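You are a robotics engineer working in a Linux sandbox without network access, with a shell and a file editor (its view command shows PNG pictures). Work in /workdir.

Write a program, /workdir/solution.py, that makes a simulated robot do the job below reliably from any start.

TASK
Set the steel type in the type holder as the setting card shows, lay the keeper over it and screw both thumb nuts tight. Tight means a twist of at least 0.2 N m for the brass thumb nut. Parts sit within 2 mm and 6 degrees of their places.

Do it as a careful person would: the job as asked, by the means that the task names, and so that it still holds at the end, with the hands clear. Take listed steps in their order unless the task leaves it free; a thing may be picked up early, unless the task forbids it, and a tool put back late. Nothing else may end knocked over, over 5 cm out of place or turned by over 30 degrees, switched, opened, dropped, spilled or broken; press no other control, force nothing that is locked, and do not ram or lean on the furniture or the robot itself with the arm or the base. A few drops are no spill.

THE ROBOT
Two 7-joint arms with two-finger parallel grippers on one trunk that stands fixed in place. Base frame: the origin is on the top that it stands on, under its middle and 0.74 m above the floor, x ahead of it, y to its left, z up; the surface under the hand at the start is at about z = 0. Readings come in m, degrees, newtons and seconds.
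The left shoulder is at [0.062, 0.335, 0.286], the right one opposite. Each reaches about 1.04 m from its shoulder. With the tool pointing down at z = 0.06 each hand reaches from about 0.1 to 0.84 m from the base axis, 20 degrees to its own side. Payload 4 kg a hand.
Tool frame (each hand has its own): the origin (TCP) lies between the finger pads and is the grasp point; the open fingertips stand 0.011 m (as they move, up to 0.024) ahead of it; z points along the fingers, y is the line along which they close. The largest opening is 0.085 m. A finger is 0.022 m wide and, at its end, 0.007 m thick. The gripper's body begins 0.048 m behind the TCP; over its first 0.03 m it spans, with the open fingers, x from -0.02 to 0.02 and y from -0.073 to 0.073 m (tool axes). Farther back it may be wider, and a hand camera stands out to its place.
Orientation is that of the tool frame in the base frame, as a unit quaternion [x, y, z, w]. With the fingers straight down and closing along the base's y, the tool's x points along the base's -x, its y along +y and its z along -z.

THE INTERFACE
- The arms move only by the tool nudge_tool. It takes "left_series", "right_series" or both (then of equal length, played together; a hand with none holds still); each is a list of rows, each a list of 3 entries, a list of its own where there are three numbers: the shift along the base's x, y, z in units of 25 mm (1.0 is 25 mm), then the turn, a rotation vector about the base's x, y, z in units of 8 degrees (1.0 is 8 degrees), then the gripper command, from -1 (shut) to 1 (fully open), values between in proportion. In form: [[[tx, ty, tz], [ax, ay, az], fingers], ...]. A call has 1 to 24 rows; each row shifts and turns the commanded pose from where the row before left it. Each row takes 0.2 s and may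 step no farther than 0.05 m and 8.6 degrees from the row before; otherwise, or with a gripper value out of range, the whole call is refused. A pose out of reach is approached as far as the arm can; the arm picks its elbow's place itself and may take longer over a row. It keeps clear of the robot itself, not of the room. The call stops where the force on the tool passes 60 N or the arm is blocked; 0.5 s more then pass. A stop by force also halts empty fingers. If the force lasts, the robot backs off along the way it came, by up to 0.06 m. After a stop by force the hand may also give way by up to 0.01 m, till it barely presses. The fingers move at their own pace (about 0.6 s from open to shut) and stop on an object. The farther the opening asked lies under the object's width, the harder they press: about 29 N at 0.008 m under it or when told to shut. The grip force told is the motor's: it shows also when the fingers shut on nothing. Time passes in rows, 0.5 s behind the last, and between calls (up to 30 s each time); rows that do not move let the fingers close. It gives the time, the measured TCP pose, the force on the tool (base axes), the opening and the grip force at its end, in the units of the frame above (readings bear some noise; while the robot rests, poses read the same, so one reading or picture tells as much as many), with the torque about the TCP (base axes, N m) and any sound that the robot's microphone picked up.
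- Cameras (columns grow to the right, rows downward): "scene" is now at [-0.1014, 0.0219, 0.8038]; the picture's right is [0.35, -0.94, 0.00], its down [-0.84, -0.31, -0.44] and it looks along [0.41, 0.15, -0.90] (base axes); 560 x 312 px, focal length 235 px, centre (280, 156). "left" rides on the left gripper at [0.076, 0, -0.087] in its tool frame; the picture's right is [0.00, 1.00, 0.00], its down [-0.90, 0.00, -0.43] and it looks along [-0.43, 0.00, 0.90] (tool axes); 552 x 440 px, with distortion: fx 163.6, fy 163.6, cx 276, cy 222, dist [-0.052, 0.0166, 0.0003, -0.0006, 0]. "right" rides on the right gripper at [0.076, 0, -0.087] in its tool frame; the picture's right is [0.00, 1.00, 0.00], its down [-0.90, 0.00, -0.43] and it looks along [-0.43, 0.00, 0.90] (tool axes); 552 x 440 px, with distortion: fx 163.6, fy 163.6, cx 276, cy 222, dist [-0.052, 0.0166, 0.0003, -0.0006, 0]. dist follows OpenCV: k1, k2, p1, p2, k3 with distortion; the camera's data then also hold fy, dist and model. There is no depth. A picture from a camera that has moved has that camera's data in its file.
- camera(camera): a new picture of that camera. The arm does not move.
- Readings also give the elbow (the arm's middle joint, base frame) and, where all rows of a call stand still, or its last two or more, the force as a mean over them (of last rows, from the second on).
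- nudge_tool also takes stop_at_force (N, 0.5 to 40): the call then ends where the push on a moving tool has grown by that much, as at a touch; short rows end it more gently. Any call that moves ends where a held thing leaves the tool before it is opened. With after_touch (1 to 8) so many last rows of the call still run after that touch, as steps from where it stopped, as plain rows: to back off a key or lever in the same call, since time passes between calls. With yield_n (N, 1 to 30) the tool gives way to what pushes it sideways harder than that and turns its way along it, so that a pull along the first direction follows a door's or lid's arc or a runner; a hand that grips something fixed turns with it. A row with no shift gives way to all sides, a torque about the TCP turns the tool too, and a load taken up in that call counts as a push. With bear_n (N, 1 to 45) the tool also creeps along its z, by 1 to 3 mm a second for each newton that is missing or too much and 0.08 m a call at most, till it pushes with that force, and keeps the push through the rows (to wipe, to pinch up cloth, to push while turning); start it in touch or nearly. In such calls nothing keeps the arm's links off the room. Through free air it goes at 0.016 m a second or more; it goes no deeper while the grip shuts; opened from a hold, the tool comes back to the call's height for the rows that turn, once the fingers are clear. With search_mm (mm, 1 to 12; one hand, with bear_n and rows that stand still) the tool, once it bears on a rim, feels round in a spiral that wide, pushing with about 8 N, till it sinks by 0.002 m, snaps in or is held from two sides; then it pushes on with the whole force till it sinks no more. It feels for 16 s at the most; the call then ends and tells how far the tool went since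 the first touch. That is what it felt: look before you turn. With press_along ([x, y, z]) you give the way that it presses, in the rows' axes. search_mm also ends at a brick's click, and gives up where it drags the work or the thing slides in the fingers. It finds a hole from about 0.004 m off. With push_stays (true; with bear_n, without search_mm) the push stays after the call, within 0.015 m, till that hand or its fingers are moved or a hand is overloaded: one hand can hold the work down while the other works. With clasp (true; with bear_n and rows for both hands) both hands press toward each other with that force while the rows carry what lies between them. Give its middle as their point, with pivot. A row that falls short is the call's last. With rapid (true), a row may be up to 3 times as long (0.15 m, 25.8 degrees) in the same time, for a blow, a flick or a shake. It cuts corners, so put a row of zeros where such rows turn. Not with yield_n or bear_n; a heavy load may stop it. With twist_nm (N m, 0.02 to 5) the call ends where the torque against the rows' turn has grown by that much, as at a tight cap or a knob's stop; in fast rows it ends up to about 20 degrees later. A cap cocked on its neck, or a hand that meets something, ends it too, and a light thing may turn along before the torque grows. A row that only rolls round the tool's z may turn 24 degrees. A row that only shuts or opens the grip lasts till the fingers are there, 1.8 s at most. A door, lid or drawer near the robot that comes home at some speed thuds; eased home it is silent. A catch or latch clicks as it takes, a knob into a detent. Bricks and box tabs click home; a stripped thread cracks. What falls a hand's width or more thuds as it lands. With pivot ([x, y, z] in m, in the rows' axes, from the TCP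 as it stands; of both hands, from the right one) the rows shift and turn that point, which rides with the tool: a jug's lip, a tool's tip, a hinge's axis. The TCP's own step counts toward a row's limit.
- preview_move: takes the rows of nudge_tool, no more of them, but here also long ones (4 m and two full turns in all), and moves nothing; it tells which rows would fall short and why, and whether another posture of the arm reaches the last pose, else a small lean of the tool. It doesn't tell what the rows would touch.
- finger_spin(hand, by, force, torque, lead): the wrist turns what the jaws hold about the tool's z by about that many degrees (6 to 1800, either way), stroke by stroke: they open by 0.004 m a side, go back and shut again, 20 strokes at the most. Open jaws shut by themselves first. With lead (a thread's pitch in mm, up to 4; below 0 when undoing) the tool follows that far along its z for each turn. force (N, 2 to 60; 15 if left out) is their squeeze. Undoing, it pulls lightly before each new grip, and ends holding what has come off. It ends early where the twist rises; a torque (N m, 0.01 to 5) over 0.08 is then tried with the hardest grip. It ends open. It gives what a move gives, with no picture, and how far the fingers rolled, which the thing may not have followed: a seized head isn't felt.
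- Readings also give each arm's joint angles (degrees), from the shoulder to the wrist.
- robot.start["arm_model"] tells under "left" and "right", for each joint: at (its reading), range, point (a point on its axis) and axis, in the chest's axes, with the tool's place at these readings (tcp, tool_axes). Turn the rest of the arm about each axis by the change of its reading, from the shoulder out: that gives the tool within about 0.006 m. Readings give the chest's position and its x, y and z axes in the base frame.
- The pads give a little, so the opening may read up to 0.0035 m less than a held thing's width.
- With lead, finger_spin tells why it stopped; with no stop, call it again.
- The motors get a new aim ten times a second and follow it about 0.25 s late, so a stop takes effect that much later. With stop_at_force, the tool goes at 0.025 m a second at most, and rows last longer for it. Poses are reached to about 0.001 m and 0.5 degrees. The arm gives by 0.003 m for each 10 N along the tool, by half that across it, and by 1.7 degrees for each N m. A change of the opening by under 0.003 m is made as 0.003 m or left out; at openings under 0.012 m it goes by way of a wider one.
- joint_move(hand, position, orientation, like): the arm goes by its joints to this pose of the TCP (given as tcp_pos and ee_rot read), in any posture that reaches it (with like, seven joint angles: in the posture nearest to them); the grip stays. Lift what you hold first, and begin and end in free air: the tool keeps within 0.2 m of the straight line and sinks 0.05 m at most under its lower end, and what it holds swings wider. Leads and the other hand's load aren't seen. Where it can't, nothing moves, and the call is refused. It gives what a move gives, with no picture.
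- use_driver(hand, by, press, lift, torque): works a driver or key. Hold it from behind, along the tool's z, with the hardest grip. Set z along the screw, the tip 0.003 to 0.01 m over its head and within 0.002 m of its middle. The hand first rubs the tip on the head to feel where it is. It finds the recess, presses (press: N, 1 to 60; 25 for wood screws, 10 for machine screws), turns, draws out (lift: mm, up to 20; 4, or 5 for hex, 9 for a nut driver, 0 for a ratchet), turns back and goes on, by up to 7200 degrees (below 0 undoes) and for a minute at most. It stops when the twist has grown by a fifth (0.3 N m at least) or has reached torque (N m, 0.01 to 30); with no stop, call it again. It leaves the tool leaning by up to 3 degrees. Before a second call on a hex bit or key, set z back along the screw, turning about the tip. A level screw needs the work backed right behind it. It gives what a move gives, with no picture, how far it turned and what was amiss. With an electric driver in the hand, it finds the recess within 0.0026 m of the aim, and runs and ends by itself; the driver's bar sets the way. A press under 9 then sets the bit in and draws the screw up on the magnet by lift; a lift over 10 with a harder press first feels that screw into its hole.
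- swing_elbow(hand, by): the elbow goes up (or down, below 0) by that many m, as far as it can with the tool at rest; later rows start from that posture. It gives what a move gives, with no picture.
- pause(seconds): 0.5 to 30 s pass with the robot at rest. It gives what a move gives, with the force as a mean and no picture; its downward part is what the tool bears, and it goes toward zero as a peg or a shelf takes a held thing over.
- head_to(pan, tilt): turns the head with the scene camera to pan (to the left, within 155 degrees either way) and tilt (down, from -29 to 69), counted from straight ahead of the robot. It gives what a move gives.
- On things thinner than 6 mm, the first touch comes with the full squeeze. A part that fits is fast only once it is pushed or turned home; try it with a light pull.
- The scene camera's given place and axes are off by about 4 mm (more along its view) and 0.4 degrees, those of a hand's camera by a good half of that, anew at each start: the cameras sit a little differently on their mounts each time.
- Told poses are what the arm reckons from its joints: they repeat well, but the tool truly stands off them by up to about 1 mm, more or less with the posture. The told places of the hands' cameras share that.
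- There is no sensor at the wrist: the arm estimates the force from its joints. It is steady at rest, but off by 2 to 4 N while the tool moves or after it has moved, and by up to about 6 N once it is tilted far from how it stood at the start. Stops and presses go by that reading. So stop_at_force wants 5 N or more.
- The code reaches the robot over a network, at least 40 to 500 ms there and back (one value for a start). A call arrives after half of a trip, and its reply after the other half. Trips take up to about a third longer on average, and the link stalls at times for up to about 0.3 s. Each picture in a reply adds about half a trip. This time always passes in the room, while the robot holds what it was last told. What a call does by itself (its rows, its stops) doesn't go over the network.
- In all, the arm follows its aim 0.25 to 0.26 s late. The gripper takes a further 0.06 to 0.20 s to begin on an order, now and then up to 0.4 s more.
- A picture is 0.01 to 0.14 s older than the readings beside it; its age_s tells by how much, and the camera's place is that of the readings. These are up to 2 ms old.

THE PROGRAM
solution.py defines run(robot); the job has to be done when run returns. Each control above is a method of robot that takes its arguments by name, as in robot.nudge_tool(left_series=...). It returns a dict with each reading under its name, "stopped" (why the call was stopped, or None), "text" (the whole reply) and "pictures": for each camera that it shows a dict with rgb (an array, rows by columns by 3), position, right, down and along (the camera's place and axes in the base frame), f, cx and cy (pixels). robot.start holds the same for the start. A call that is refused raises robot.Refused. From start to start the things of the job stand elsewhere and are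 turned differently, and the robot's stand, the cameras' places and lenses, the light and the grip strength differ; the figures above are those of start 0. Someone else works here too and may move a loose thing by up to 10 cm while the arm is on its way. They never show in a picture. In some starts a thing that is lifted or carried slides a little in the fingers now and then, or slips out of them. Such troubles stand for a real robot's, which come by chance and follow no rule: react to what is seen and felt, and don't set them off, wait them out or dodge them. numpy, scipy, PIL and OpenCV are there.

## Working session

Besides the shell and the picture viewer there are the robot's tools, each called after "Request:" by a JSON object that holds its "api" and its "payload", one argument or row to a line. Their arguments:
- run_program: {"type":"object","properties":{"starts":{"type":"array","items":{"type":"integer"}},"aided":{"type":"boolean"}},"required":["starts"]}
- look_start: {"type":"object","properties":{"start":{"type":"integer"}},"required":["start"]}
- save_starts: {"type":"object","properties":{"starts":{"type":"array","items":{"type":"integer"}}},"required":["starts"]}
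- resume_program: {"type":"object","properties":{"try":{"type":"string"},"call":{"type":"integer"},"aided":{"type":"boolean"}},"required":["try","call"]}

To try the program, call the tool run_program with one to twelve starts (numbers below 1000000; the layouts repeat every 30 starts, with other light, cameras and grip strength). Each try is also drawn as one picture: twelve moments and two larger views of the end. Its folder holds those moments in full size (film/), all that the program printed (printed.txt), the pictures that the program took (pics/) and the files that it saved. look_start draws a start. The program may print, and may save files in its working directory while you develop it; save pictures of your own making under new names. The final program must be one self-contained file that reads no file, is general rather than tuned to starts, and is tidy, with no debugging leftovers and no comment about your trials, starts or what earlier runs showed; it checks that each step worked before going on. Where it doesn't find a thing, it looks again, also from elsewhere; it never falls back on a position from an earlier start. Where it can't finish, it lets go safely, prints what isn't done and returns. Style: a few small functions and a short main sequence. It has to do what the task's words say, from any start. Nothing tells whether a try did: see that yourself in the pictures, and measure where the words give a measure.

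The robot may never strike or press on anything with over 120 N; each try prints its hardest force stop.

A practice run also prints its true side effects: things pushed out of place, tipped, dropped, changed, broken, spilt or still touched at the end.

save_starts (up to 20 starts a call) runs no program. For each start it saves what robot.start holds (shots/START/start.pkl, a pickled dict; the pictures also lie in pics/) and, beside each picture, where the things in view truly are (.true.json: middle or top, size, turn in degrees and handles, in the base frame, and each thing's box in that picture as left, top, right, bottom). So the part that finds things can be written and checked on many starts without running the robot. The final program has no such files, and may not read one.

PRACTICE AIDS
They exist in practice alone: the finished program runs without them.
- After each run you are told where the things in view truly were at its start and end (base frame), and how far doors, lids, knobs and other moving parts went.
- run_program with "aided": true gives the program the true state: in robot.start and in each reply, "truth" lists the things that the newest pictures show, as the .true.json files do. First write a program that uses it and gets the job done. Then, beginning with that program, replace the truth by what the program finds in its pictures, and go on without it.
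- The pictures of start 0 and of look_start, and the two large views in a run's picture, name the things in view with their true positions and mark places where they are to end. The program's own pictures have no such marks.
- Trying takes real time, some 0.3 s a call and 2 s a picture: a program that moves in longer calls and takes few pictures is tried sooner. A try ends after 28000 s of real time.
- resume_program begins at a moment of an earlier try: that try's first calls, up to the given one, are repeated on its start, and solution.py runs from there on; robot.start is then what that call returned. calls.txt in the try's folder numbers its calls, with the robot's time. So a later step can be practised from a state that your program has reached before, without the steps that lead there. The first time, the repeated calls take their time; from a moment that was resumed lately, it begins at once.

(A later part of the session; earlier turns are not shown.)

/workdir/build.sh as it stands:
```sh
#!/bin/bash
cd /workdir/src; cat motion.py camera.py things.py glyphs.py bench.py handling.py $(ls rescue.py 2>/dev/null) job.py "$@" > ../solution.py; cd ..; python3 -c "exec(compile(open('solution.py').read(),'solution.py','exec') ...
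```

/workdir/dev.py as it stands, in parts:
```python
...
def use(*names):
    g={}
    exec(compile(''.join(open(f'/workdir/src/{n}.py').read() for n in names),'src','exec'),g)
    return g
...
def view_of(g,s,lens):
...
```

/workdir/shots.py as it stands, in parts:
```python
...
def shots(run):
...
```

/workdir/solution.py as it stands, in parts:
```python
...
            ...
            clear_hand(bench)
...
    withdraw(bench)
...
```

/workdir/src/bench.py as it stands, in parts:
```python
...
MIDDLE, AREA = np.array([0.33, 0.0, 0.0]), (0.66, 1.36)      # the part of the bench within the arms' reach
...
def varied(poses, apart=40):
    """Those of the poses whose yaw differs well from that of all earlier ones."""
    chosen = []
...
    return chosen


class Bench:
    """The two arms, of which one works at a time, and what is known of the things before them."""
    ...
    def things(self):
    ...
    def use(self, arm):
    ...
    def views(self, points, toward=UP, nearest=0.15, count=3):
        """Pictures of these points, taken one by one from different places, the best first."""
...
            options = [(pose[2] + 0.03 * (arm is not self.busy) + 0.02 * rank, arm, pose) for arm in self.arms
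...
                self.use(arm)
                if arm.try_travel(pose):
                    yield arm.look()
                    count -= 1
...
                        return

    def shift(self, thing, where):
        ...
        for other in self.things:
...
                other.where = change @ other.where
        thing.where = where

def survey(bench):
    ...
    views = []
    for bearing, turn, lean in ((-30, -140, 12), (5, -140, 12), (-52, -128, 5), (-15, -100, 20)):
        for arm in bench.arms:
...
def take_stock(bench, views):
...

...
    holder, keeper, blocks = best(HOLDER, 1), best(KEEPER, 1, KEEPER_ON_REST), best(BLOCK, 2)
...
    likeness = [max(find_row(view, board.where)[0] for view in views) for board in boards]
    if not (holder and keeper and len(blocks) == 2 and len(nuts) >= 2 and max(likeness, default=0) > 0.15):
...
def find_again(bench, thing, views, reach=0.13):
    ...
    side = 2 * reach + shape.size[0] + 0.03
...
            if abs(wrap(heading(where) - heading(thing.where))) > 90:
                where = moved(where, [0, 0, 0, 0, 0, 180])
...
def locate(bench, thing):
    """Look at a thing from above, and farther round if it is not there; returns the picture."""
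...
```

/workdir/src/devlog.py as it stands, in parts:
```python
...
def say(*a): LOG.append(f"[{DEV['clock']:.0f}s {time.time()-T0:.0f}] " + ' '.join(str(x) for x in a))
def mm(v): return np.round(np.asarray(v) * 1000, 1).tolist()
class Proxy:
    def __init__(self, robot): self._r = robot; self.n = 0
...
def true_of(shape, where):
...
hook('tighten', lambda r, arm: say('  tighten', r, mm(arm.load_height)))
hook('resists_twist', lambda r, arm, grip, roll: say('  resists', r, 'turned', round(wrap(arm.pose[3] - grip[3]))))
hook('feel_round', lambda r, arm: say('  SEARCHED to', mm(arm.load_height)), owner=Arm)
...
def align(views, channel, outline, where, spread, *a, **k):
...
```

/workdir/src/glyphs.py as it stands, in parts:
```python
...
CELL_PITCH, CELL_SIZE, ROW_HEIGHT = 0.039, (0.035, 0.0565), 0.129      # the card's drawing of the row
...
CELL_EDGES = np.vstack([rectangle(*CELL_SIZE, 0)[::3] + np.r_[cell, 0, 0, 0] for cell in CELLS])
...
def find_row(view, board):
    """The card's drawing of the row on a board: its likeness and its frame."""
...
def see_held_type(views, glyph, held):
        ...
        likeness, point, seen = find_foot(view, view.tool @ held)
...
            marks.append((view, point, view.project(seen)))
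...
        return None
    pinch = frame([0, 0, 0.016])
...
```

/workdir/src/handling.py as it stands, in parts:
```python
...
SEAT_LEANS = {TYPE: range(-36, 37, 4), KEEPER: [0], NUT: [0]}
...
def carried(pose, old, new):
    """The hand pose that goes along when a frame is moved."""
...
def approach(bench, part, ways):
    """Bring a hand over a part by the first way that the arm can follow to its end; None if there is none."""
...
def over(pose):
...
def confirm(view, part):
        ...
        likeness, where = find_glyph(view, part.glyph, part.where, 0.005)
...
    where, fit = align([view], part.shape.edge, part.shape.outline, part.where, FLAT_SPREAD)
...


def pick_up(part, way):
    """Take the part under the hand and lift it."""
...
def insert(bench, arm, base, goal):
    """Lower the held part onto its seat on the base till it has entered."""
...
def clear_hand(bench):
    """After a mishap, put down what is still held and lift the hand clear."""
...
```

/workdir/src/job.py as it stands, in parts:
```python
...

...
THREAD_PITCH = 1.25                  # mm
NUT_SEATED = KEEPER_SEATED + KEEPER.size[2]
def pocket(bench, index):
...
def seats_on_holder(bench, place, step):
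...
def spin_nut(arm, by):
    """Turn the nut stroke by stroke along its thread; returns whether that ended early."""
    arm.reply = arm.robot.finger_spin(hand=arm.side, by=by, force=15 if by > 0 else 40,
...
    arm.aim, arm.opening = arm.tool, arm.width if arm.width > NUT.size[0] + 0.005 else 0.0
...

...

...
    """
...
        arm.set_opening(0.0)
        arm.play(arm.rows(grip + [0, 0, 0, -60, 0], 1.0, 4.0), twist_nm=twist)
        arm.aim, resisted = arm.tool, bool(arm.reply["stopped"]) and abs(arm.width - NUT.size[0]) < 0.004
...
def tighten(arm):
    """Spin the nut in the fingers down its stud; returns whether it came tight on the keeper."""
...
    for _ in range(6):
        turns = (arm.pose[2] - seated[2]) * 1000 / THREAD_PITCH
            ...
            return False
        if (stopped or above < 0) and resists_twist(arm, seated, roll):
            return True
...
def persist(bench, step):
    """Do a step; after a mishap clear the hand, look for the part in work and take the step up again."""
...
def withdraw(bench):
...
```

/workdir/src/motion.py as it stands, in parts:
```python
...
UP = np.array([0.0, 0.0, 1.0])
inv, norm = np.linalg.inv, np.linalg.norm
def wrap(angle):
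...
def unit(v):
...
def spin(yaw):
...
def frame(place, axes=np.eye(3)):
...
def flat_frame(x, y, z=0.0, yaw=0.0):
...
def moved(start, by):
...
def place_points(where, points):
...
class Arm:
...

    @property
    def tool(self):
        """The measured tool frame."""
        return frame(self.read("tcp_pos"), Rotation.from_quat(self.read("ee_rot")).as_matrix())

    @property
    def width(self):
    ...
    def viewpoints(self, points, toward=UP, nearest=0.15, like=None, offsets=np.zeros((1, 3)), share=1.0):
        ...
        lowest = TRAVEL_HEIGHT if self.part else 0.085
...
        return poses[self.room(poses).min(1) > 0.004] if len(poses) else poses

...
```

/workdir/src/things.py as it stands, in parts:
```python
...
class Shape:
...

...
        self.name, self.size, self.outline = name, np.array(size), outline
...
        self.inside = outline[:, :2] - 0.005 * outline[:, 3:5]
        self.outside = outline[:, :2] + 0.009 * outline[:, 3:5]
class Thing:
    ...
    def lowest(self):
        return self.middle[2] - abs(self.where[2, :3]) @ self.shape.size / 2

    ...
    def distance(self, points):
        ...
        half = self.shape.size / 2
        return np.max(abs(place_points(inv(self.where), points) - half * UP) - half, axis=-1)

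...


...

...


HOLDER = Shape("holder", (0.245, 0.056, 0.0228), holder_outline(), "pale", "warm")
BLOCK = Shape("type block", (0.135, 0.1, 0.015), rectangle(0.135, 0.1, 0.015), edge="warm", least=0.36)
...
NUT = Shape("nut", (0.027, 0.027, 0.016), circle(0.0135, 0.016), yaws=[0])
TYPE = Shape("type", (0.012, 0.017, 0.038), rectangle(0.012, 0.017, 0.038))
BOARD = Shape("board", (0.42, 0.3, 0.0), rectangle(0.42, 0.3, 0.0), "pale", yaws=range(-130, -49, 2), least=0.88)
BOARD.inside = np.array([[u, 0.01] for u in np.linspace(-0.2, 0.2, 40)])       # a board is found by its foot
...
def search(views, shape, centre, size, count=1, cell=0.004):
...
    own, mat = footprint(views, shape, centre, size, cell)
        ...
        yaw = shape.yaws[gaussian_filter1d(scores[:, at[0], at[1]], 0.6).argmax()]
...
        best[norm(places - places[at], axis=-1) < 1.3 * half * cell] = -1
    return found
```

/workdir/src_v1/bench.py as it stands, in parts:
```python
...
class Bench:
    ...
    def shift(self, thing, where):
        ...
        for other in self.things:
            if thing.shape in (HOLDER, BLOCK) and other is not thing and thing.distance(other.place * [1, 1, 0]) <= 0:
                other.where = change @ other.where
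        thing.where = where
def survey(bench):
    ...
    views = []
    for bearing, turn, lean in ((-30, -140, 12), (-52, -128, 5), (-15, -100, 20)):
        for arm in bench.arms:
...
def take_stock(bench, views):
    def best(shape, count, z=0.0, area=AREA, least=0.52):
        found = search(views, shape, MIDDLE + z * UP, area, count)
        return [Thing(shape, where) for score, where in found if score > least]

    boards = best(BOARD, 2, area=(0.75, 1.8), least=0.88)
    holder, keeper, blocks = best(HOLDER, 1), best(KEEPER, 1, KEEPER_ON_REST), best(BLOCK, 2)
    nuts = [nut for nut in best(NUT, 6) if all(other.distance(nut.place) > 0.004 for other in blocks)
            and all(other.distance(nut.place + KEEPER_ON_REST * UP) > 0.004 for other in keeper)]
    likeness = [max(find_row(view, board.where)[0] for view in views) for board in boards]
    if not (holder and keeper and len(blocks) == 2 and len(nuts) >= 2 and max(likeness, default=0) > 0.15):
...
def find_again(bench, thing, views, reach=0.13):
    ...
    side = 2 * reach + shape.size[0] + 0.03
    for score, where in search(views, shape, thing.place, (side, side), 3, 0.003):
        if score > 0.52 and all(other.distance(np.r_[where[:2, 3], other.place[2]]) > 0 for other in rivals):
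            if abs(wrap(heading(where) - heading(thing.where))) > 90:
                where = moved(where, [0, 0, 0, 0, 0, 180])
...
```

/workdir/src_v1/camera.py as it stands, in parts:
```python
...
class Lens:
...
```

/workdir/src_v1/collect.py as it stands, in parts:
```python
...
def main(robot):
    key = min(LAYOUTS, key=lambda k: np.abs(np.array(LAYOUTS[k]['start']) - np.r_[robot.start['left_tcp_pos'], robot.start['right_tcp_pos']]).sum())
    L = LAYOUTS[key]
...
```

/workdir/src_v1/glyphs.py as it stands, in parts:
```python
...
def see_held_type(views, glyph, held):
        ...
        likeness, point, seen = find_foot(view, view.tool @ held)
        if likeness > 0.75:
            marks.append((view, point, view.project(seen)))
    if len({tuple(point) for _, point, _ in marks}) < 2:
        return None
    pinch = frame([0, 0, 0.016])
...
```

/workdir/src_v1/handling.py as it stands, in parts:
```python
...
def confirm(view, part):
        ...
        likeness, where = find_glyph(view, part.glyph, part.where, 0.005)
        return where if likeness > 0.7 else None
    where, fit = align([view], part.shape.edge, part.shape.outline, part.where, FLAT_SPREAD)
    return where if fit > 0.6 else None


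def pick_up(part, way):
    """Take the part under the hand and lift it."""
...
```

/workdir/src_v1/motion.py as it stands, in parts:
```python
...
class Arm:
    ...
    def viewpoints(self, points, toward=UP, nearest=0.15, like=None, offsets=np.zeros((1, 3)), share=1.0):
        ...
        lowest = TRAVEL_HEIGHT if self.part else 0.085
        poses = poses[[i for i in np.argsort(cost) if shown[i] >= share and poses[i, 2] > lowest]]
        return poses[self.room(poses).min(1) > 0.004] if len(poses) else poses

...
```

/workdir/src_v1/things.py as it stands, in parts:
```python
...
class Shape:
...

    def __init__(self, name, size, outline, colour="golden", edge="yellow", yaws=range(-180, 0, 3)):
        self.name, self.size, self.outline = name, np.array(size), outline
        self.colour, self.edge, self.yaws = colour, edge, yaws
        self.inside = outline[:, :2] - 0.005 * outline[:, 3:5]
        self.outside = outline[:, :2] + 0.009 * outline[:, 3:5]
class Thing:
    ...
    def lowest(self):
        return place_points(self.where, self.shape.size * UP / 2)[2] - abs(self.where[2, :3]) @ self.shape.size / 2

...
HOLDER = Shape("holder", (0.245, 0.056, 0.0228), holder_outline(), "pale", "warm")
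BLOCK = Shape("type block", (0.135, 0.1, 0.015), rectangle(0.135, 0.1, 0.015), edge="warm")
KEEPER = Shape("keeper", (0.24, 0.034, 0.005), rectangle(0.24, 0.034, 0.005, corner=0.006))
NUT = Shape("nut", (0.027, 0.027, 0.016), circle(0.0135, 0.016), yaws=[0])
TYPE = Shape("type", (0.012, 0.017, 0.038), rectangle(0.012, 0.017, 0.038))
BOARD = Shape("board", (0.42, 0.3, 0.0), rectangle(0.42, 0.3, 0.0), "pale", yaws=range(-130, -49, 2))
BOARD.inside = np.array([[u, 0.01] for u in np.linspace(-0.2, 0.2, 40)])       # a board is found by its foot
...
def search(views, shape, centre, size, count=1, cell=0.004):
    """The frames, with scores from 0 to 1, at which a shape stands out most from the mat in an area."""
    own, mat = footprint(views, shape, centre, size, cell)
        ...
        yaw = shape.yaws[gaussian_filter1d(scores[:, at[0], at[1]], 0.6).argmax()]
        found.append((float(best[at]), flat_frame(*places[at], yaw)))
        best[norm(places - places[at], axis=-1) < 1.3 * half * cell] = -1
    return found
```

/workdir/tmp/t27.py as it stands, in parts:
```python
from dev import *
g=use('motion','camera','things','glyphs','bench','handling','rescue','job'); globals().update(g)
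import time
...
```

```bash
cd /workdir && cat > ed.py <<'EOF'
def sub(path, old, new):
    path='/workdir/src/'+path+'.py' if '/' not in path else path
    s=open(path).read(); assert s.count(old)==1,(path,old,s.count(old)); open(path,'w').write(s.replace(old,new))
EOF
./py - <<'EOF'
from ed import sub
sub('job','TWIST, PROOF_TWIST = 0.35, 0.25      # N m','TWIST = 0.25                         # N m')
sub('job','''def resists_twist(arm, grip):
    """Turn the nut on twice with the hardest grip; returns whether the twist rose as at a tight nut."""
    for twist in (1.0, PROOF_TWIST):
        arm.go(grip)
        arm.set_opening(0.0)
''','''def resists_twist(arm, grip, roll):
    """Turn the nut on with the hardest grip; returns whether the twist then rises as at a tight nut.

    Each stroke begins at the pose grip, in which the wrist's last joint stands at roll.
    """
    for twist in (1.0, 1.0, TWIST):
        rolled = arm.read("joint angles")[6] - roll
        rolled += wrap(arm.pose[3] - grip[3] - rolled)
        arm.go([grip + [0, 0, 0, turn, 0] for turn in np.linspace(rolled, 0, 4)])
        arm.set_opening(0.0)
''')
sub('job','''    seated = raised(arm.pose, NUT_SEATED - arm.load_height)
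''','''    seated, roll = raised(arm.pose, NUT_SEATED - arm.load_height), arm.read("joint angles")[6]
''')
sub('job','resists_twist(arm, seated):','resists_twist(arm, seated, roll):')
sub('job','grip + [0, 0, 0, -80, 0], 1.0, 4.0)','grip + [0, 0, 0, -60, 0], 1.0, 4.0)')
sub('job','by=by, force=15, torque=TWIST, lead=np.sign(by) * THREAD_PITCH)','''by=by, force=15 if by > 0 else 40,
                                      torque=TWIST if by > 0 else 0.5, lead=np.sign(by) * THREAD_PITCH)''')
sub('devlog','lambda r, arm, grip: say','lambda r, arm, grip, roll: say')
sub('bench','''            if thing.shape in (HOLDER, BLOCK) and other is not thing and thing.distance(other.place * [1, 1, 0]) <= 0:
''','''            if thing.shape in (HOLDER, BLOCK) and other is not thing and thing.bears(other):
''')
sub('things','''        return np.max(abs(place_points(inv(self.where), points) - half * UP) - half, axis=-1)
''','''        return np.max(abs(place_points(inv(self.where), points) - half * UP) - half, axis=-1)

    def bears(self, other):
        """Whether another thing's middle is over this one."""
        return self.distance(np.r_[other.middle[:2], self.middle[2]]) < 0
''')
sub('things','''    @property
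    def upright(self):''','''    @property
    def middle(self):
        return place_points(self.where, self.shape.size * UP / 2)

    @property
    def upright(self):''')
sub('things','return place_points(self.where, self.shape.size * UP / 2)[2] - abs','return self.middle[2] - abs')
sub('things','''def __init__(self, name, size, outline, colour="golden", edge="yellow", yaws=range(-180, 0, 3)):
        self.name, self.size, self.outline = name, np.array(size), outline
        self.colour, self.edge, self.yaws = colour, edge, yaws
''','''def __init__(self, name, size, outline, colour="golden", edge="yellow", yaws=range(-180, 0, 3), least=0.55):
        self.name, self.size, self.outline = name, np.array(size), outline
        self.colour, self.edge, self.yaws, self.least = colour, edge, yaws, least
''')
sub('things','''HOLDER = Shape(''','''def keeper_outline():
    """The keeper's top edge, in which the ends count as much as the long sides."""
    edge = rectangle(0.24, 0.034, 0.005, corner=0.006)
    return np.repeat(edge, np.where(edge[:, 3], 3, 1), axis=0)


HOLDER = Shape(''')
sub('things','KEEPER = Shape("keeper", (0.24, 0.034, 0.005), rectangle(0.24, 0.034, 0.005, corner=0.006))','KEEPER = Shape("keeper", (0.24, 0.034, 0.005), keeper_outline())')
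sub('things','rectangle(0.135, 0.1, 0.015), edge="warm")','rectangle(0.135, 0.1, 0.015), edge="warm", least=0.36)')
sub('things','yaws=range(-130, -49, 2))','yaws=range(-130, -49, 2), least=0.88)')
sub('things','''    """The frames, with scores from 0 to 1, at which a shape stands out most from the mat in an area."""''','''    """The frames at which a shape stands out from the mat in an area, the clearest first."""''')
sub('things','''        found.append((float(best[at]), flat_frame(*places[at], yaw)))
''','''        if best[at] > shape.least:
            found.append(flat_frame(*places[at], yaw))
''')
sub('bench','''    def best(shape, count, z=0.0, area=AREA, least=0.52):
        found = search(views, shape, MIDDLE + z * UP, area, count)
        return [Thing(shape, where) for score, where in found if score > least]

    boards = best(BOARD, 2, area=(0.75, 1.8), least=0.88)''','''    def best(shape, count, z=0.0, area=AREA):
        return [Thing(shape, where) for where in search(views, shape, MIDDLE + z * UP, area, count)]

    boards = best(BOARD, 2, area=(0.75, 1.8))''')
sub('bench','''    nuts = [nut for nut in best(NUT, 6) if all(other.distance(nut.place) > 0.004 for other in blocks)
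            and all(other.distance(nut.place + KEEPER_ON_REST * UP) > 0.004 for other in keeper)]
''','''    nuts = [nut for nut in best(NUT, 6) if not any(other.bears(nut) for other in blocks + keeper)]
''')
sub('bench','''    for score, where in search(views, shape, thing.place, (side, side), 3, 0.003):
        if score > 0.52 and all(other.distance(np.r_[where[:2, 3], other.place[2]]) > 0 for other in rivals):
''','''    for where in search(views, shape, thing.place, (side, side), 3, 0.003):
        if not any(other.bears(Thing(shape, where)) for other in rivals):
''')
sub('bench','((-30, -140, 12), (-52, -128, 5), (-15, -100, 20))','((-30, -140, 12), (5, -140, 12), (-52, -128, 5), (-15, -100, 20))')
sub('bench','''        options = [(pose[2] + 0.03 * (arm is not self.busy) + 0.02 * rank, arm, pose) for arm in self.arms
                   for rank, pose in enumerate(varied(arm.viewpoints(points, toward, nearest)))]
        for _, arm, pose in sorted(options, key=lambda option: option[0])[:count]:
            self.use(arm)
            if arm.try_travel(pose):
                yield arm.look()
''','''        around = Rotation.align_vectors([toward], [UP])[0].apply(np.r_[circle(0.06, 0, 6), circle(0.12, 0, 6)][:, :3])
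        for offsets in (np.zeros((1, 3)), around):
            options = [(pose[2] + 0.03 * (arm is not self.busy) + 0.02 * rank, arm, pose) for arm in self.arms
                       for rank, pose in enumerate(varied(arm.viewpoints(points, toward, nearest, offsets=offsets)))]
            for _, arm, pose in sorted(options, key=lambda option: option[0])[:4]:
                self.use(arm)
                if arm.try_travel(pose):
                    yield arm.look()
                    count -= 1
                    if not count:
                        return
''')
sub('bench','''    chosen = []
    for pose in poses:
        if all(abs(wrap(pose[3] - other[3])) > apart for other in chosen):
            chosen.append(pose)
    return chosen''','''    chosen = []
    while len(poses):
        chosen.append(poses[0])
        poses = poses[abs(wrap(poses[:, 3] - poses[0, 3])) > apart]
    return chosen''')
sub('motion','''        poses = poses[[i for i in np.argsort(cost) if shown[i] >= share and poses[i, 2] > lowest]]
''','''        order = np.argsort(cost)
        poses = poses[order[((shown >= share) & (poses[:, 2] > lowest))[order]]]
''')
sub('glyphs','''        if likeness > 0.75:
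            marks.append((view, point, view.project(seen)))
    if len({tuple(point) for _, point, _ in marks}) < 2:
''','''        if likeness > 0.8:
            marks.append((view, point, view.project(seen)))
    if len(marks) < 2:
''')
sub('handling','''        return where if likeness > 0.7 else None
''','''        return where if likeness > 0.33 + 0.45 * unit(view.origin - part.middle) @ part.where[:3, 2] else None
''')
sub('handling','''    return where if fit > 0.6 else None


def pick_up''','''    return where if fit > 0.55 else None


def pick_up''')
EOF
cat > src/rescue.py <<'EOF'


# ---------------------------------------------------------------- parts that have fallen

def look_round(bench, place, radius, nearest, slant):
    """Pictures of the surroundings of a place, from above and from four sides."""
    ring = place + circle(radius, 0, 6)[:, :3]
    ways = [UP] + [unit(UP + slant * out) for out in circle(1, 0, 4)[:, 3:] @ spin(45)]
    return [view for toward in ways for view in bench.views(ring, toward, nearest, 1)]


def look_for(bench, part):
    locate(bench, bench.holder)
EOF
cat > src/drops.py <<'EOF'


DROPS = []
def snapshot(bench): return [(t.shape.name, t.where.copy(), t.glyph) for t in bench.things]
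def drop_run(robot):
    bench = Bench(robot); chance = np.random.default_rng(int(abs(robot.start['left_tcp_pos'][1]) * 1e4))
    persist(bench, survey); persist(bench, choose_type)
    parts = [bench.line[i] for i in (5, 0, 3, 7, 9, 2)] + bench.nuts + [bench.keeper]
    for k, part in enumerate(parts):
        try:
            goals = [pocket(bench, bench.line.index(part))] if part.shape is TYPE else seats_on_holder(bench, KEEPER_SEATED * UP, 180) if part.shape is KEEPER else seats_on_holder(bench, STUDS[int(part.place[1] < bench.holder.place[1])], 20)
            if part.shape is not TYPE: locate(bench, part)
            way = approach(bench, part, options(bench, part, goals, SEAT_LEANS[part.shape]))
            if not way: continue
            arm = way.arm; pick_up(part, way)
            name = true_of(part.shape, part.where)['name']
            route = arm.route(arm.pose, raised(over(carried(way.pick, part.where, way.goal)), chance.uniform(0, .04)))
            rows = arm.rows(route, .045); cut = int(len(rows) * chance.random())
            rows = rows[:cut] + [[a, b, 2 * (way.width + .012) / .085 - 1] for a, b, _ in (rows[cut:cut + 2])]
            arm.opening = way.width + .012; arm.play(rows); arm.reply = robot.pause(seconds=1.5)
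            part.where, arm.part = arm.tool @ arm.held, None
            first = len(SHOTS); things = snapshot(bench); index = bench.things.index(part)
            look_round(bench, part.middle * [1, 1, 0], 0.12, 0.2, 0.5)
            cands = [t for s in SHOTS[first:] for t in s['truth'] if t['name'] == name]
            known = [o.middle for o in bench.things if o is not part and o.shape is part.shape]
            cands = [t for t in cands if all(norm(t['centre'] - m) > .006 for m in known)]
            if not cands: say('GONE', name); part.where = flat_frame(2, 2); continue
            t = cands[0]; mid = len(SHOTS)
            look_round(bench, np.array(t['centre']), part.shape.size.max() / 2 + .015, 0.125, 0.9)
            DROPS.append(dict(things=things, index=index, truth=t, far=(first, mid), near=(mid, len(SHOTS))))
            say('DROP', name, mm(part.middle), t)
            part.where = frame(np.array(t['centre']) - part.shape.size * UP / 2)
        except Trouble:
            clear_hand(bench)
        pickle.dump(DROPS, open('drops.pkl', 'wb'))
    withdraw(bench)
_run = drop_run
EOF
./build.sh devlog.py drops.py
cat > tmp/t42.py <<'EOF'
import sys; sys.path.insert(0,'/workdir/tmp')
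from t27 import *
b,_=mk(9)
face=lattice(.42,.3,.01).reshape(-1,3)+[0,.15,0]
for x in (.34,.38,.44,.5):
  out=[]
  for y in (.2,.3,.38,.46):
    for yaw in (-105,-90,-75):
        card=flat_frame(x,y,0,yaw)
        for a in b.arms: a.boards=cKDTree(place_points(card@BOARD_FACE,face))
        row = moved(card @ BOARD_FACE, [0, ROW_HEIGHT, 0])
        corners = place_points(row, [[u, v, 0] for u in np.linspace(-0.21, 0.21, 7) for v in (-0.04, 0.04)])
        toward=place_points(row, unit(np.array([0, 0.4, 1]))) - row[:3, 3]
        around = Rotation.align_vectors([toward], [UP])[0].apply(np.r_[circle(0.06, 0, 6), circle(0.12, 0, 6)][:, :3])
        t0=time.time()
        out.append('/'.join(''.join(str(len(varied(a.viewpoints(corners,toward,.2,offsets=o)))) for a in b.arms) for o in (np.zeros((1,3)),around)))
  print(x,out,round(time.time()-t0,2))
for a in b.arms: print(a.room(a.from_polar([5*a.sign,.42,.31,-140*a.sign,12])))
EOF
./py tmp/t42.py
```

```text
1424 solution.py
0.34 ['01/26', '01/36', '11/36', '01/23', '01/05', '02/25', '00/23', '00/23', '00/23', '10/31', '00/32', '00/33'] 0.37
0.38 ['02/25', '03/36', '12/36', '00/43', '02/24', '03/34', '00/33', '01/23', '03/33', '10/32', '00/33', '01/33'] 0.34
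0.44 ['03/55', '03/45', '23/36', '01/44', '03/44', '03/34', '01/34', '01/43', '02/53', '20/31', '01/43', '02/53'] 0.35
0.5 ['03/64', '13/56', '34/46', '02/54', '03/65', '13/34', '11/33', '02/54', '02/54', '30/41', '11/53', '02/63'] 0.34
[[0.28 0.19 0.01 0.08 0.03 0.02 0.29 0.26  inf 0.31 0.09]]
[[0.28 0.19 0.01 0.08 0.03 0.02 0.29 0.26  inf 0.31 0.09]]
```

Request:
{"api": "run_program", "payload": {
  "starts": [3,9,19,20,23],
  "aided": true
}}

```text
start 3: the program ran to its end; ended at 962 s after 624 calls; force stops 0; side effects: none; picture: runs/027_start3/film.png
truly, at the start (base frame, m): figure seven type middle [0.116, 0.115, 0.025], turned -86.0 degrees; figure two type middle [0.177, 0.103, 0.025], turned -86.0 degrees; letter p type middle [0.181, 0.039, 0.025], turned -86.0 degrees; figure three type middle [0.193, -0.494, 0.025], turned -88.0 degrees; figure seven type middle [0.252, -0.476, 0.025], turned -88.0 degrees; figure four type middle [0.254, -0.54, 0.025], turned -88.0 degrees; type keeper middle [0.279, -0.194, 0.02], turned -79.0 degrees; brass thumb nut middle [0.284, -0.019, 0.008], turned -111.0 degrees; brass thumb nut middle [0.321, -0.351, 0.008], turned -121.0 degrees; type holder leaflet middle [0.49, -0.573, 0.133], turned -98.0 degrees; setting card middle [0.508, -0.058, 0.133], turned -101.0 degrees; letter f type middle [0.253, -0.508, 0.025], turned -88.0 degrees; keeper rest middle [0.279, -0.194, 0.009], turned -79.0 degrees; type block middle [0.223, -0.509, 0.008], turned -88.0 degrees; type holder middle [0.195, -0.22, 0.027], turned -90.0 degrees; letter r type middle [0.192, -0.462, 0.025], turned -88.0 degrees
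truly, at the end (base frame, m): figure seven type middle [0.116, 0.115, 0.025], turned -86.0 degrees; dash type middle [0.116, -0.142, 0.006], turned -47.0 degrees; letter k type middle [0.187, -0.135, 0.042], turned -89.0 degrees; figure two type middle [0.177, 0.103, 0.025], turned -86.0 degrees; letter p type middle [0.236, -0.142, 0.006], turned 103.0 degrees; figure three type middle [0.22, -0.374, 0.006], turned 102.0 degrees; figure five type middle [0.149, -0.234, 0.009], turned -173.0 degrees; figure seven type middle [0.252, -0.476, 0.025], turned -88.0 degrees; figure four type middle [0.264, -0.326, 0.006], turned 45.0 degrees; type keeper middle [0.263, -0.208, 0.009], turned -93.0 degrees; brass thumb nut middle [0.196, -0.068, 0.008], turned 160.0 degrees; brass thumb nut middle [0.321, -0.351, 0.008], turned -121.0 degrees; letter f type middle [0.253, -0.508, 0.025], turned -88.0 degrees; type block middle [0.223, -0.509, 0.008], turned -88.0 degrees; type holder leaflet middle [0.49, -0.573, 0.133], turned -98.0 degrees

start 9: the program ran to its end; ended at 841 s after 561 calls; force stops 0; side effects: none; picture: runs/027_start9/film.png
truly, at the start (base frame, m): figure seven type middle [0.185, 0.429, 0.025], turned -115.0 degrees; dash type middle [0.158, 0.371, 0.025], turned -115.0 degrees; letter k type middle [0.145, 0.342, 0.025], turned -115.0 degrees; figure two type middle [0.233, 0.389, 0.025], turned -115.0 degrees; letter p type middle [0.206, 0.331, 0.025], turned -115.0 degrees; figure three type middle [0.153, -0.156, 0.025], turned -77.0 degrees; figure five type middle [0.161, -0.187, 0.025], turned -77.0 degrees; letter l type middle [0.168, -0.218, 0.025], turned -77.0 degrees; figure seven type middle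 [0.208, -0.127, 0.025], turned -77.0 degrees; figure four type middle [0.223, -0.189, 0.025], turned -77.0 degrees; type keeper middle [0.282, 0.11, 0.02], turned -88.0 degrees; brass thumb nut middle [0.315, 0.349, 0.008], turned -56.0 degrees; brass thumb nut middle [0.298, -0.099, 0.008], turned -110.0 degrees; type holder leaflet middle [0.512, -0.198, 0.133], turned -87.0 degrees; keeper rest middle [0.282, 0.11, 0.009], turned -88.0 degrees; letter f type middle [0.215, -0.158, 0.025], turned -77.0 degrees
truly, at the end (base frame, m): dash type middle [0.149, 0.279, 0.009], turned -35.0 degrees; letter k type middle [0.145, 0.342, 0.025], turned -115.0 degrees; figure two type middle [0.233, 0.389, 0.025], turned -115.0 degrees; letter p type middle [0.244, 0.054, 0.009], turned -85.0 degrees; figure three type middle [0.235, 0.019, 0.019], turned 32.0 degrees; figure five type middle [0.254, -0.019, 0.006], turned -78.0 degrees; letter l type middle [0.168, -0.218, 0.025], turned -77.0 degrees; figure seven type middle [0.208, -0.127, 0.025], turned -77.0 degrees; figure four type middle [0.215, -0.212, 0.021], turned 153.0 degrees; type keeper middle [0.276, 0.117, 0.02], turned -82.0 degrees; brass thumb nut middle [0.315, 0.349, 0.008], turned -56.0 degrees; brass thumb nut middle [0.297, -0.099, 0.008], turned -109.0 degrees; outer plate middle [0.162, -0.807, 0.02], turned -90.0 degrees; push-on clip middle [0.217, -0.807, 0.019], turned -90.0 degrees; outer plate middle [0.272, -0.807, 0.02], turned -90.0 degrees; plate board middle [0.245, -0.86, 0.011], turned -90.0 degrees

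start 19: the program ran to its end; ended at 911 s after 639 calls; force stops 0; side effects: none; picture: runs/027_start19/film.png
truly, at the start (base frame, m): figure seven type middle [0.237, 0.441, 0.025], turned -102.0 degrees; dash type middle [0.224, 0.379, 0.025], turned -102.0 degrees; letter k type middle [0.217, 0.347, 0.025], turned -102.0 degrees; figure two type middle [0.293, 0.413, 0.025], turned -102.0 degrees; letter p type middle [0.279, 0.35, 0.025], turned -102.0 degrees; figure three type middle [0.142, -0.085, 0.025], turned -126.0 degrees; figure five type middle [0.124, -0.11, 0.025], turned -126.0 degrees; letter l type middle [0.105, -0.136, 0.025], turned -126.0 degrees; figure seven type middle [0.2, -0.107, 0.025], turned -126.0 degrees; figure four type middle [0.162, -0.159, 0.025], turned -126.0 degrees; type keeper middle [0.353, 0.117, 0.02], turned -91.0 degrees; brass thumb nut middle [0.382, 0.316, 0.008], turned -77.0 degrees; brass thumb nut middle [0.348, -0.054, 0.008], turned -114.0 degrees; keeper rest middle [0.353, 0.117, 0.009], turned -91.0 degrees; type holder middle [0.245, 0.13, 0.027], turned -90.0 degrees; letter r type middle [0.161, -0.059, 0.025], turned -126.0 degrees
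truly, at the end (base frame, m): figure seven type middle [0.237, 0.441, 0.025], turned -102.0 degrees; dash type middle [0.242, 0.289, 0.019], turned -95.0 degrees; letter k type middle [0.221, 0.329, 0.034], turned -97.0 degrees; figure two type middle [0.293, 0.412, 0.025], turned -102.0 degrees; letter p type middle [0.26, 0.13, 0.042], turned -91.0 degrees; figure three type middle [0.105, 0.001, 0.006], turned -162.0 degrees; figure five type middle [0.239, -0.012, 0.006], turned 24.0 degrees; figure four type middle [0.168, -0.163, 0.023], turned -127.0 degrees; type keeper middle [0.36, 0.133, 0.021], turned -103.0 degrees; brass thumb nut middle [0.382, 0.316, 0.008], turned -77.0 degrees; brass thumb nut middle [0.34, -0.049, 0.008], turned -99.0 degrees; outer plate middle [0.212, -0.807, 0.02], turned -90.0 degrees; push-on clip middle [0.267, -0.807, 0.019], turned -90.0 degrees; outer plate middle [0.322, -0.807, 0.02], turned -90.0 degrees; inner plate middle [0.212, -0.913, 0.02], turned -90.0 degrees; plate board middle [0.295, -0.86, 0.011], turned -90.0 degrees

start 20: the program ran to its end; ended at 667 s after 283 calls; force stops 0; side effects: none; picture: runs/027_start20/film.png
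truly, at the start (base frame, m): figure seven type middle [0.183, 0.452, 0.025], turned -69.0 degrees; dash type middle [0.206, 0.392, 0.025], turned -69.0 degrees; letter k type middle [0.217, 0.362, 0.025], turned -69.0 degrees; figure two type middle [0.245, 0.458, 0.025], turned -69.0 degrees; letter p type middle [0.267, 0.398, 0.025], turned -69.0 degrees; figure three type middle [0.193, -0.091, 0.025], turned -73.0 degrees; figure five type middle [0.202, -0.122, 0.025], turned -73.0 degrees; letter l type middle [0.211, -0.153, 0.025], turned -73.0 degrees; figure seven type middle [0.246, -0.059, 0.025], turned -73.0 degrees; figure four type middle [0.264, -0.12, 0.025], turned -73.0 degrees; type keeper middle [0.401, 0.176, 0.02], turned -90.0 degrees; brass thumb nut middle [0.358, 0.381, 0.008], turned -106.0 degrees; brass thumb nut middle [0.356, -0.059, 0.008], turned -81.0 degrees; keeper rest middle [0.401, 0.176, 0.009], turned -90.0 degrees; type holder middle [0.295, 0.18, 0.027], turned -90.0 degrees; letter f type middle [0.255, -0.089, 0.025], turned -73.0 degrees
truly, at the end (base frame, m): figure three type middle [0.193, -0.091, 0.025], turned -73.0 degrees; figure five type middle [0.202, -0.122, 0.025], turned -73.0 degrees; letter l type middle [0.211, -0.153, 0.025], turned -73.0 degrees; figure seven type middle [0.246, -0.059, 0.025], turned -73.0 degrees; figure four type middle [0.264, -0.12, 0.025], turned -73.0 degrees; type keeper middle [0.401, 0.176, 0.02], turned -90.0 degrees; brass thumb nut middle [0.358, 0.381, 0.008], turned -106.0 degrees; brass thumb nut middle [0.356, -0.059, 0.008], turned -81.0 degrees; setting card middle [0.565, 0.298, 0.133], turned -95.0 degrees; outer plate middle [0.262, -0.757, 0.02],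 turned -90.0 degrees; keeper rest middle [0.401, 0.176, 0.009], turned -90.0 degrees; push-on clip middle [0.317, -0.757, 0.019], turned -90.0 degrees; inner plate middle [0.262, -0.863, 0.02], turned -90.0 degrees; inner plate middle [0.317, -0.863, 0.02], turned -90.0 degrees; outer plate middle [0.372, -0.757, 0.02], turned -90.0 degrees; plate board middle [0.345, -0.81, 0.011], turned -90.0 degrees
Traceback (most recent call last):
  File "solution.py", line 1383, in run
    try: _run(Proxy(robot))
         ~~~~^^^^^^^^^^^^^^
  File "solution.py", line 1394, in drop_run
    persist(bench, survey); persist(bench, choose_type)
                            ~~~~~~~^^^^^^^^^^^^^^^^^^^^
  File "solution.py", line 1264, in persist
    raise DeadEnd(reason)
<run_path>.DeadEnd: the setting card cannot be read

start 23: the program ran to its end; ended at 876 s after 603 calls; force stops 0; side effects: none; picture: runs/027_start23/film.png
truly, at the start (base frame, m): figure seven type middle [0.23, 0.452, 0.025], turned -92.0 degrees; dash type middle [0.228, 0.388, 0.025], turned -92.0 degrees; letter k type middle [0.227, 0.356, 0.025], turned -92.0 degrees; figure two type middle [0.289, 0.434, 0.025], turned -92.0 degrees; letter p type middle [0.287, 0.37, 0.025], turned -92.0 degrees; figure three type middle [0.103, -0.028, 0.025], turned -94.0 degrees; figure five type middle [0.101, -0.06, 0.025], turned -94.0 degrees; letter l type middle [0.098, -0.092, 0.025], turned -94.0 degrees; figure seven type middle [0.164, -0.017, 0.025], turned -94.0 degrees; figure four type middle [0.159, -0.081, 0.025], turned -94.0 degrees; type keeper middle [0.333, 0.121, 0.02], turned -99.0 degrees; brass thumb nut middle [0.363, 0.327, 0.008], turned -84.0 degrees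; brass thumb nut middle [0.251, -0.058, 0.008], turned -70.0 degrees; keeper rest middle [0.333, 0.121, 0.009], turned -99.0 degrees; type holder middle [0.245, 0.13, 0.027], turned -90.0 degrees; setting card middle [0.514, 0.327, 0.133], turned -96.0 degrees
truly, at the end (base frame, m): dash type middle [0.241, 0.17, 0.029], turned -27.0 degrees; letter k type middle [0.239, 0.3, 0.019], turned -91.0 degrees; letter p type middle [0.318, 0.183, 0.006], turned -92.0 degrees; figure three type middle [0.067, 0.019, 0.014], turned -94.0 degrees; figure five type middle [0.138, 0.015, 0.021], turned 101.0 degrees; letter l type middle [0.098, -0.092, 0.025], turned -94.0 degrees; figure seven type middle [0.165, -0.017, 0.025], turned -95.0 degrees; figure four type middle [0.296, 0.079, 0.012], turned 4.0 degrees; type keeper middle [0.317, 0.123, 0.014], turned -84.0 degrees; brass thumb nut middle [0.363, 0.327, 0.008], turned -84.0 degrees; brass thumb nut middle [0.231, -0.017, 0.008], turned 101.0 degrees; outer plate middle [0.212, -0.807, 0.02], turned -90.0 degrees; push-on clip middle [0.267, -0.807, 0.019], turned -90.0 degrees; outer plate middle [0.322, -0.807, 0.02], turned -90.0 degrees; inner plate middle [0.212, -0.913, 0.02], turned -90.0 degrees; plate board middle [0.295, -0.86, 0.011], turned -90.0 degrees
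The hand could not be withdrawn: the right arm was stopped: None.
```

```bash
cd /workdir; for s in 3 9 19 20 23; do echo "== $s"; grep -h "DROP\|GONE\|TROUBLE\|Error" runs/027_start$s/log.txt | sed -E "s/\{'name.*'centre'//; s/'size': \[[^]]*\], //" | cut -c1-170; done
```

```text
== 3
[270s 227] DROP dash type [171.1, -143.3, 104.4] : [0.116, -0.142, 0.006], 'yaw': -47.0, 'tilt': 90, 'foot_top_z': [0.0, 0.013]}
[365s 298] DROP letter k type [195.1, -147.6, 126.6] : [0.188, -0.136, 0.042], 'yaw': -87.0, 'tilt': 0, 'foot_top_z': [0.023, 0.061]}
[428s 350] TROUBLE the left arm was stopped: None call 281
[539s 427] DROP figure four type [207.6, -280.6, 115.0] : [0.263, -0.326, 0.006], 'yaw': -75.0, 'tilt': 90, 'foot_top_z': [0.0, 0.013]}
[615s 494] DROP letter p type [202.9, -200.3, 100.8] : [0.218, -0.141, 0.029], 'yaw': 22.0, 'tilt': 90, 'foot_top_z': [0.023, 0.036]}
[789s 621] DROP figure three type [233.5, -370.1, 102.2] : [0.22, -0.374, 0.006], 'yaw': 102.0, 'tilt': 90, 'foot_top_z': [0.0, 0.013]}
[889s 704] DROP brass thumb nut [220.1, -96.1, 131.7] : [0.196, -0.068, 0.008], 'yaw': 160.0, 'tilt': 180, 'foot_top_z': [0.0, 0.016]}
[953s 760] TROUBLE the right arm was stopped: None call 620
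== 9
[200s 174] DROP dash type [181.5, 264.9, 90.8] : [0.149, 0.279, 0.009], 'yaw': -35.0, 'tilt': 90, 'foot_top_z': [0.0, 0.017]}
[208s 182] TROUBLE the right arm was stopped: None call 136
[351s 293] DROP figure five type [207.5, 64.8, 100.0] : [0.254, -0.019, 0.006], 'yaw': -78.0, 'tilt': 90, 'foot_top_z': [0.0, 0.013]}
[441s 361] DROP figure four type [224.7, -125.4, 91.4] : [0.216, -0.212, 0.021], 'yaw': 62.0, 'tilt': 90, 'foot_top_z': [0.015, 0.028]}
[524s 423] DROP letter p type [193.9, 58.9, 90.1] : [0.22, 0.053, 0.032], 'yaw': -104.0, 'tilt': 90, 'foot_top_z': [0.023, 0.04]}
[638s 514] DROP figure three type [206.4, 76.5, 97.3] : [0.235, 0.019, 0.019], 'yaw': 32.0, 'tilt': 27, 'foot_top_z': [0.0, 0.039]}
[757s 605] DROP brass thumb nut [294.1, -93.1, 88.0] : [0.297, -0.099, 0.008], 'yaw': -109.0, 'tilt': 0, 'foot_top_z': [0.0, 0.016]}
[830s 665] DROP type keeper [222.9, 125.1, 117.8] : [0.276, 0.117, 0.02], 'yaw': -82.0, 'tilt': 0, 'foot_top_z': [0.018, 0.023]}
== 19
[113s 100] TROUBLE no clear way for the right hand call 64
[187s 166] DROP dash type [247.3, 251.0, 100.6] : [0.242, 0.289, 0.019], 'yaw': -95.0, 'tilt': 0, 'foot_top_z': [0.0, 0.038]}
[345s 284] DROP letter k type [232.2, 289.4, 96.1] : [0.221, 0.329, 0.034], 'yaw': -97.0, 'tilt': 0, 'foot_top_z': [0.015, 0.053]}
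[446s 358] DROP figure five type [205.9, -9.1, 93.4] : [0.239, -0.012, 0.006], 'yaw': 24.0, 'tilt': 90, 'foot_top_z': [0.0, 0.013]}
[458s 366] TROUBLE a part slipped out of the fingers call 318
[534s 427] DROP letter p type [251.3, 87.5, 113.2] : [0.26, 0.13, 0.042], 'yaw': -91.0, 'tilt': 0, 'foot_top_z': [0.023, 0.061]}
[624s 510] DROP figure three type [171.3, -7.2, 97.7] : [0.105, 0.001, 0.006], 'yaw': -162.0, 'tilt': 90, 'foot_top_z': [0.0, 0.013]}
[752s 611] DROP brass thumb nut [327.6, -40.6, 103.0] : [0.382, 0.316, 0.008], 'yaw': -77.0, 'tilt': 0, 'foot_top_z': [0.0, 0.016]}
[777s 629] TROUBLE the nut is not to be found call 556
[896s 726] DROP type keeper [243.1, 131.9, 110.9] : [0.36, 0.133, 0.021], 'yaw': -103.0, 'tilt': 180, 'foot_top_z': [0.018, 0.023]}
== 20
[213s 172] TROUBLE the setting card cannot be read call 103
[283s 222] TROUBLE the setting card cannot be read call 131
[352s 270] TROUBLE the setting card cannot be read call 158
[403s 301] TROUBLE the right arm was stopped: None call 176
[461s 343] TROUBLE the setting card cannot be read call 201
[528s 384] TROUBLE the left arm was stopped: None call 227
[596s 427] TROUBLE the setting card cannot be read call 255
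[666s 479] TROUBLE the setting card cannot be read call 283
== 23
[186s 166] DROP dash type [247.2, 150.8, 114.2] : [0.241, 0.17, 0.029], 'yaw': -24.0, 'tilt': 90, 'foot_top_z': [0.023, 0.036]}
[258s 227] DROP letter k type [241.6, 263.7, 96.1] : [0.239, 0.3, 0.019], 'yaw': -91.0, 'tilt': 0, 'foot_top_z': [0.0, 0.038]}
[343s 291] DROP figure five type [137.2, 15.4, 94.1] : [0.137, 0.015, 0.021], 'yaw': 86.0, 'tilt': 90, 'foot_top_z': [0.015, 0.028]}
[497s 401] DROP figure four type [241.3, 92.2, 88.5] : [0.271, 0.083, 0.029], 'yaw': 0.0, 'tilt': 90, 'foot_top_z': [0.023, 0.036]}
[569s 458] DROP letter p type [262.3, 111.2, 116.3] : [0.308, 0.182, 0.006], 'yaw': -108.0, 'tilt': 90, 'foot_top_z': [0.0, 0.013]}
[668s 538] DROP figure three type [146.3, 50.7, 100.7] : [0.067, 0.019, 0.014], 'yaw': -94.0, 'tilt': 119, 'foot_top_z': [-0.003, 0.031]}
[754s 611] DROP brass thumb nut [248.4, 12.1, 120.0] : [0.231, -0.017, 0.008], 'yaw': 101.0, 'tilt': 180, 'foot_top_z': [0.0, 0.016]}
[856s 692] DROP type keeper [247.5, 126.3, 134.8] : [0.317, 0.123, 0.014], 'yaw': -84.0, 'tilt': 140, 'foot_top_z': [0.0, 0.029]}
[876s 707] TROUBLE the right arm was stopped: None call 603
```

```bash
cd /workdir && head -16 runs/027_start20/log.txt | cut -c1-330; head -8 runs/027_start19/log.txt | cut -c1-150 | tail -6; ./py - <<'EOF'
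import sys; sys.path.insert(0,'/workdir/tmp')
from v1 import *
S=pickle.load(open('runs/027_start20/shots.pkl','rb'))
I=[i for i,s in enumerate(S) if 'read_card' in s['tag']][:3]
crops([('027_start20',i) for i in I],'tmp/a.png',k=.8,box=(0,0,552,440))
EOF
for s in 3:281 3:620 9:136 20:176 23:603; do echo $s; grep -B3 "call ${s#*:}" runs/027_start${s%:*}/log.txt | cut -c1-200| tail -3; done
```

```text
[65s 50] stock True [('holder', [294.0, 182.0], -90), ('keeper', [398.0, 174.0], -90), ('type block', [230.0, 418.0], -69), ('type block', [226.0, -98.0], -75), ('nut', [358.0, 382.0], 0), ('nut', [358.0, -62.0], 0)] ('card', [468.0, 310.0], -94)
[107s 89]      align calibrate 0.99 [1.6, 1.4, 0.0] [ 0.    0.   -0.12]
[107s 89]      align calibrate 0.99 [0.0, 0.0, 0.0] [ 0.  0. -0.]
[107s 89] calibrated right [-0.43 -1.37  1.3  -0.02  0.08  0.1   0.42] type holder err [0.4, 0.4] yaw -0.1 tilt 0 shot 8
[120s 98]      align read_glyphs 0.56 [-2.6, -1.7, 0.0] [-0.77 -0.84 -0.88]
[120s 98] read_glyphs False shot 8
[124s 103]      align read_glyphs 0.57 [-1.4, -2.2, 0.6] [-0.66 -0.75 -0.88]
[124s 103] read_glyphs False shot 9
[130s 108]      align read_glyphs 0.58 [-2.8, 0.1, 2.8] [ 0.44 -1.36 -0.55]
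[130s 108] read_glyphs False shot 10
[138s 115]      align read_glyphs 0.52 [-3.2, -1.6, 0.7] [-1.4  -0.88 -0.85]
[138s 115] read_glyphs False shot 11
[201s 163]      align calibrate 1.0 [-1.5, -0.8, 0.0] [0.   0.   0.08]
[201s 163]      align calibrate 1.0 [0.0, 0.0, 0.0] [ 0.  0. -0.]
[201s 163] calibrated left [ 2.67 -1.2  -1.69 -0.1   0.    0.11  0.06] type holder err [-0.4, 1.8] yaw -0.0 tilt 0 shot 18
[213s 172]      align read_glyphs 0.52 [-1.6, -2.6, 1.5] [-0.89 -0.84 -0.81]
[92s 81]      align calibrate 1.0 [0.0, 0.0, 0.0] [ 0.  0. -0.]
[92s 81] calibrated right [-0.03 -0.83 -4.92 -0.1   0.05 -0.32  0.15] type holder err [-0.0, -0.2] yaw 0.0 tilt 0 shot 8
[94s 82]     preview: right hand would fall short: row 11, 12, 13, 14, 15 (row 11: the arm would meet the other arm; short by 0.009 m and 3.0 degrees;
[100s 87]      align read_glyphs 0.6 [1.2, -2.5, -0.7] [-0.57  0.45  0.76]
[100s 87] read_glyphs False shot 8
[106s 93]      align read_glyphs 0.61 [1.8, -0.9, -0.6] [-0.34  0.48  0.79]
3:281
[381s 311]   picked w 0.0167
[421s 346]     preview: left hand would fall short: row 11, 12, 13, 14 (row 11: the arm would meet the robot's body; short by 0.032 m and 15.0 degrees; another posture of the arm reaches the last pose
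[428s 350] TROUBLE the left arm was stopped: None call 281
3:620
[904s 717]   confirm ([-0.6, -0.4, 0.0], 'type keeper err [-0.3, -1.7, 0.3] yaw 0.1 tilt 0') shot 94
[912s 724]   picked w 0.034
[953s 760] TROUBLE the right arm was stopped: None call 620
9:136
[201s 178]     preview: right hand would fall short: row 8 (row 8: the arm would meet the robot's body; short by 0.033 m and 12.0 degrees; another posture of the arm reaches the last pose)
[201s 178]     preview: right hand would fall short: row 10, 11, 12, 13, 14 (row 10: the arm would meet the other arm; short by 0.016 m and 4.0 degrees; another posture of the arm reaches the last pos
[208s 182] TROUBLE the right arm was stopped: None call 136
20:176
[389s 293]      align read_glyphs 0.53 [-2.9, -1.5, 0.6] [-1.27 -0.91 -0.83]
[389s 293] read_glyphs False shot 31
[403s 301] TROUBLE the right arm was stopped: None call 176
23:603
[782s 631]   picked w 0.034
[856s 692] DROP type keeper [247.5, 126.3, 134.8] {'name': 'type keeper', 'centre': [0.317, 0.123, 0.014], 'size': [0.24, 0.034, 0.005], 'yaw': -84.0, 'tilt': 140, 'foot_top_z': [0.0, 0.029]}
[876s 707] TROUBLE the right arm was stopped: None call 603
```

View /workdir/tmp/a.png

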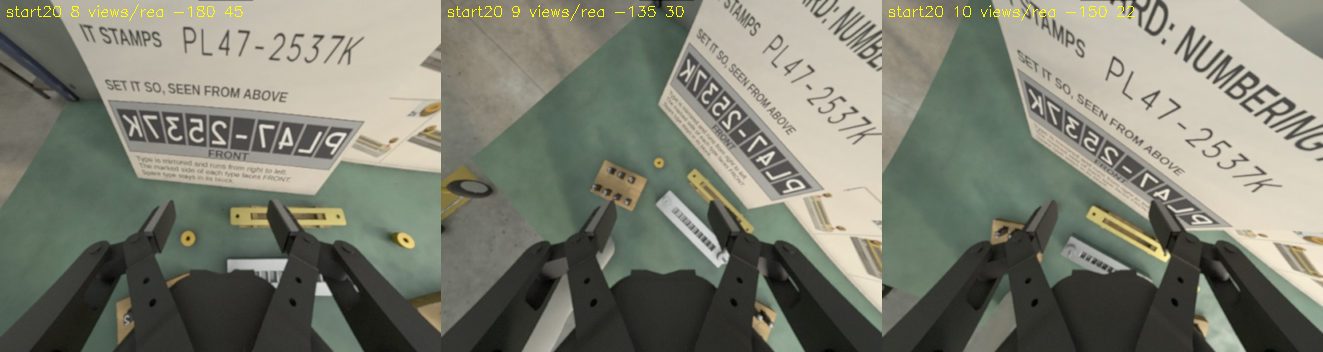

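```bash
cd /workdir && cat > tmp/t43.py <<'EOF'
from dev import *
g=use('motion','camera','things','glyphs','bench','handling','rescue','job'); globals().update(g)
S=pickle.load(open('runs/027_start20/shots.pkl','rb'))
ims=[]
for i in (8,9):
    s=S[i]; L=Lens(); L.mount=s['mount']; L.mat=s['mat']; v=view_of(g,s,L)
    board=flat_frame(.468,.310,0,-94)
    like,row0=find_row(v,board); print(like,(inv(moved(board@BOARD_FACE,[0,ROW_HEIGHT,0]))@row0)[:3,3]*1000)
    row,fit=align([v], "dark", CELL_EDGES, row0, [0.005, 0.005, 0.005, 2, 2, 1], 3.0)
    im=v.rectify('light',row,.46,.1,.0005)[0]; im=np.dstack([np.clip(im,0,255).astype(np.uint8)]*3)
    for p in CELL_EDGES: im[int(100-p[1]/.0005),int(460+p[0]/.0005)]=(255,0,0)
    ims.append(im)
save('tmp/a.png',np.vstack(ims))
EOF
./py tmp/t43.py
```

```text
0.5061427354812622 [18.  2.  0.]
0.5198750495910645 [16.  2. -0.]
```

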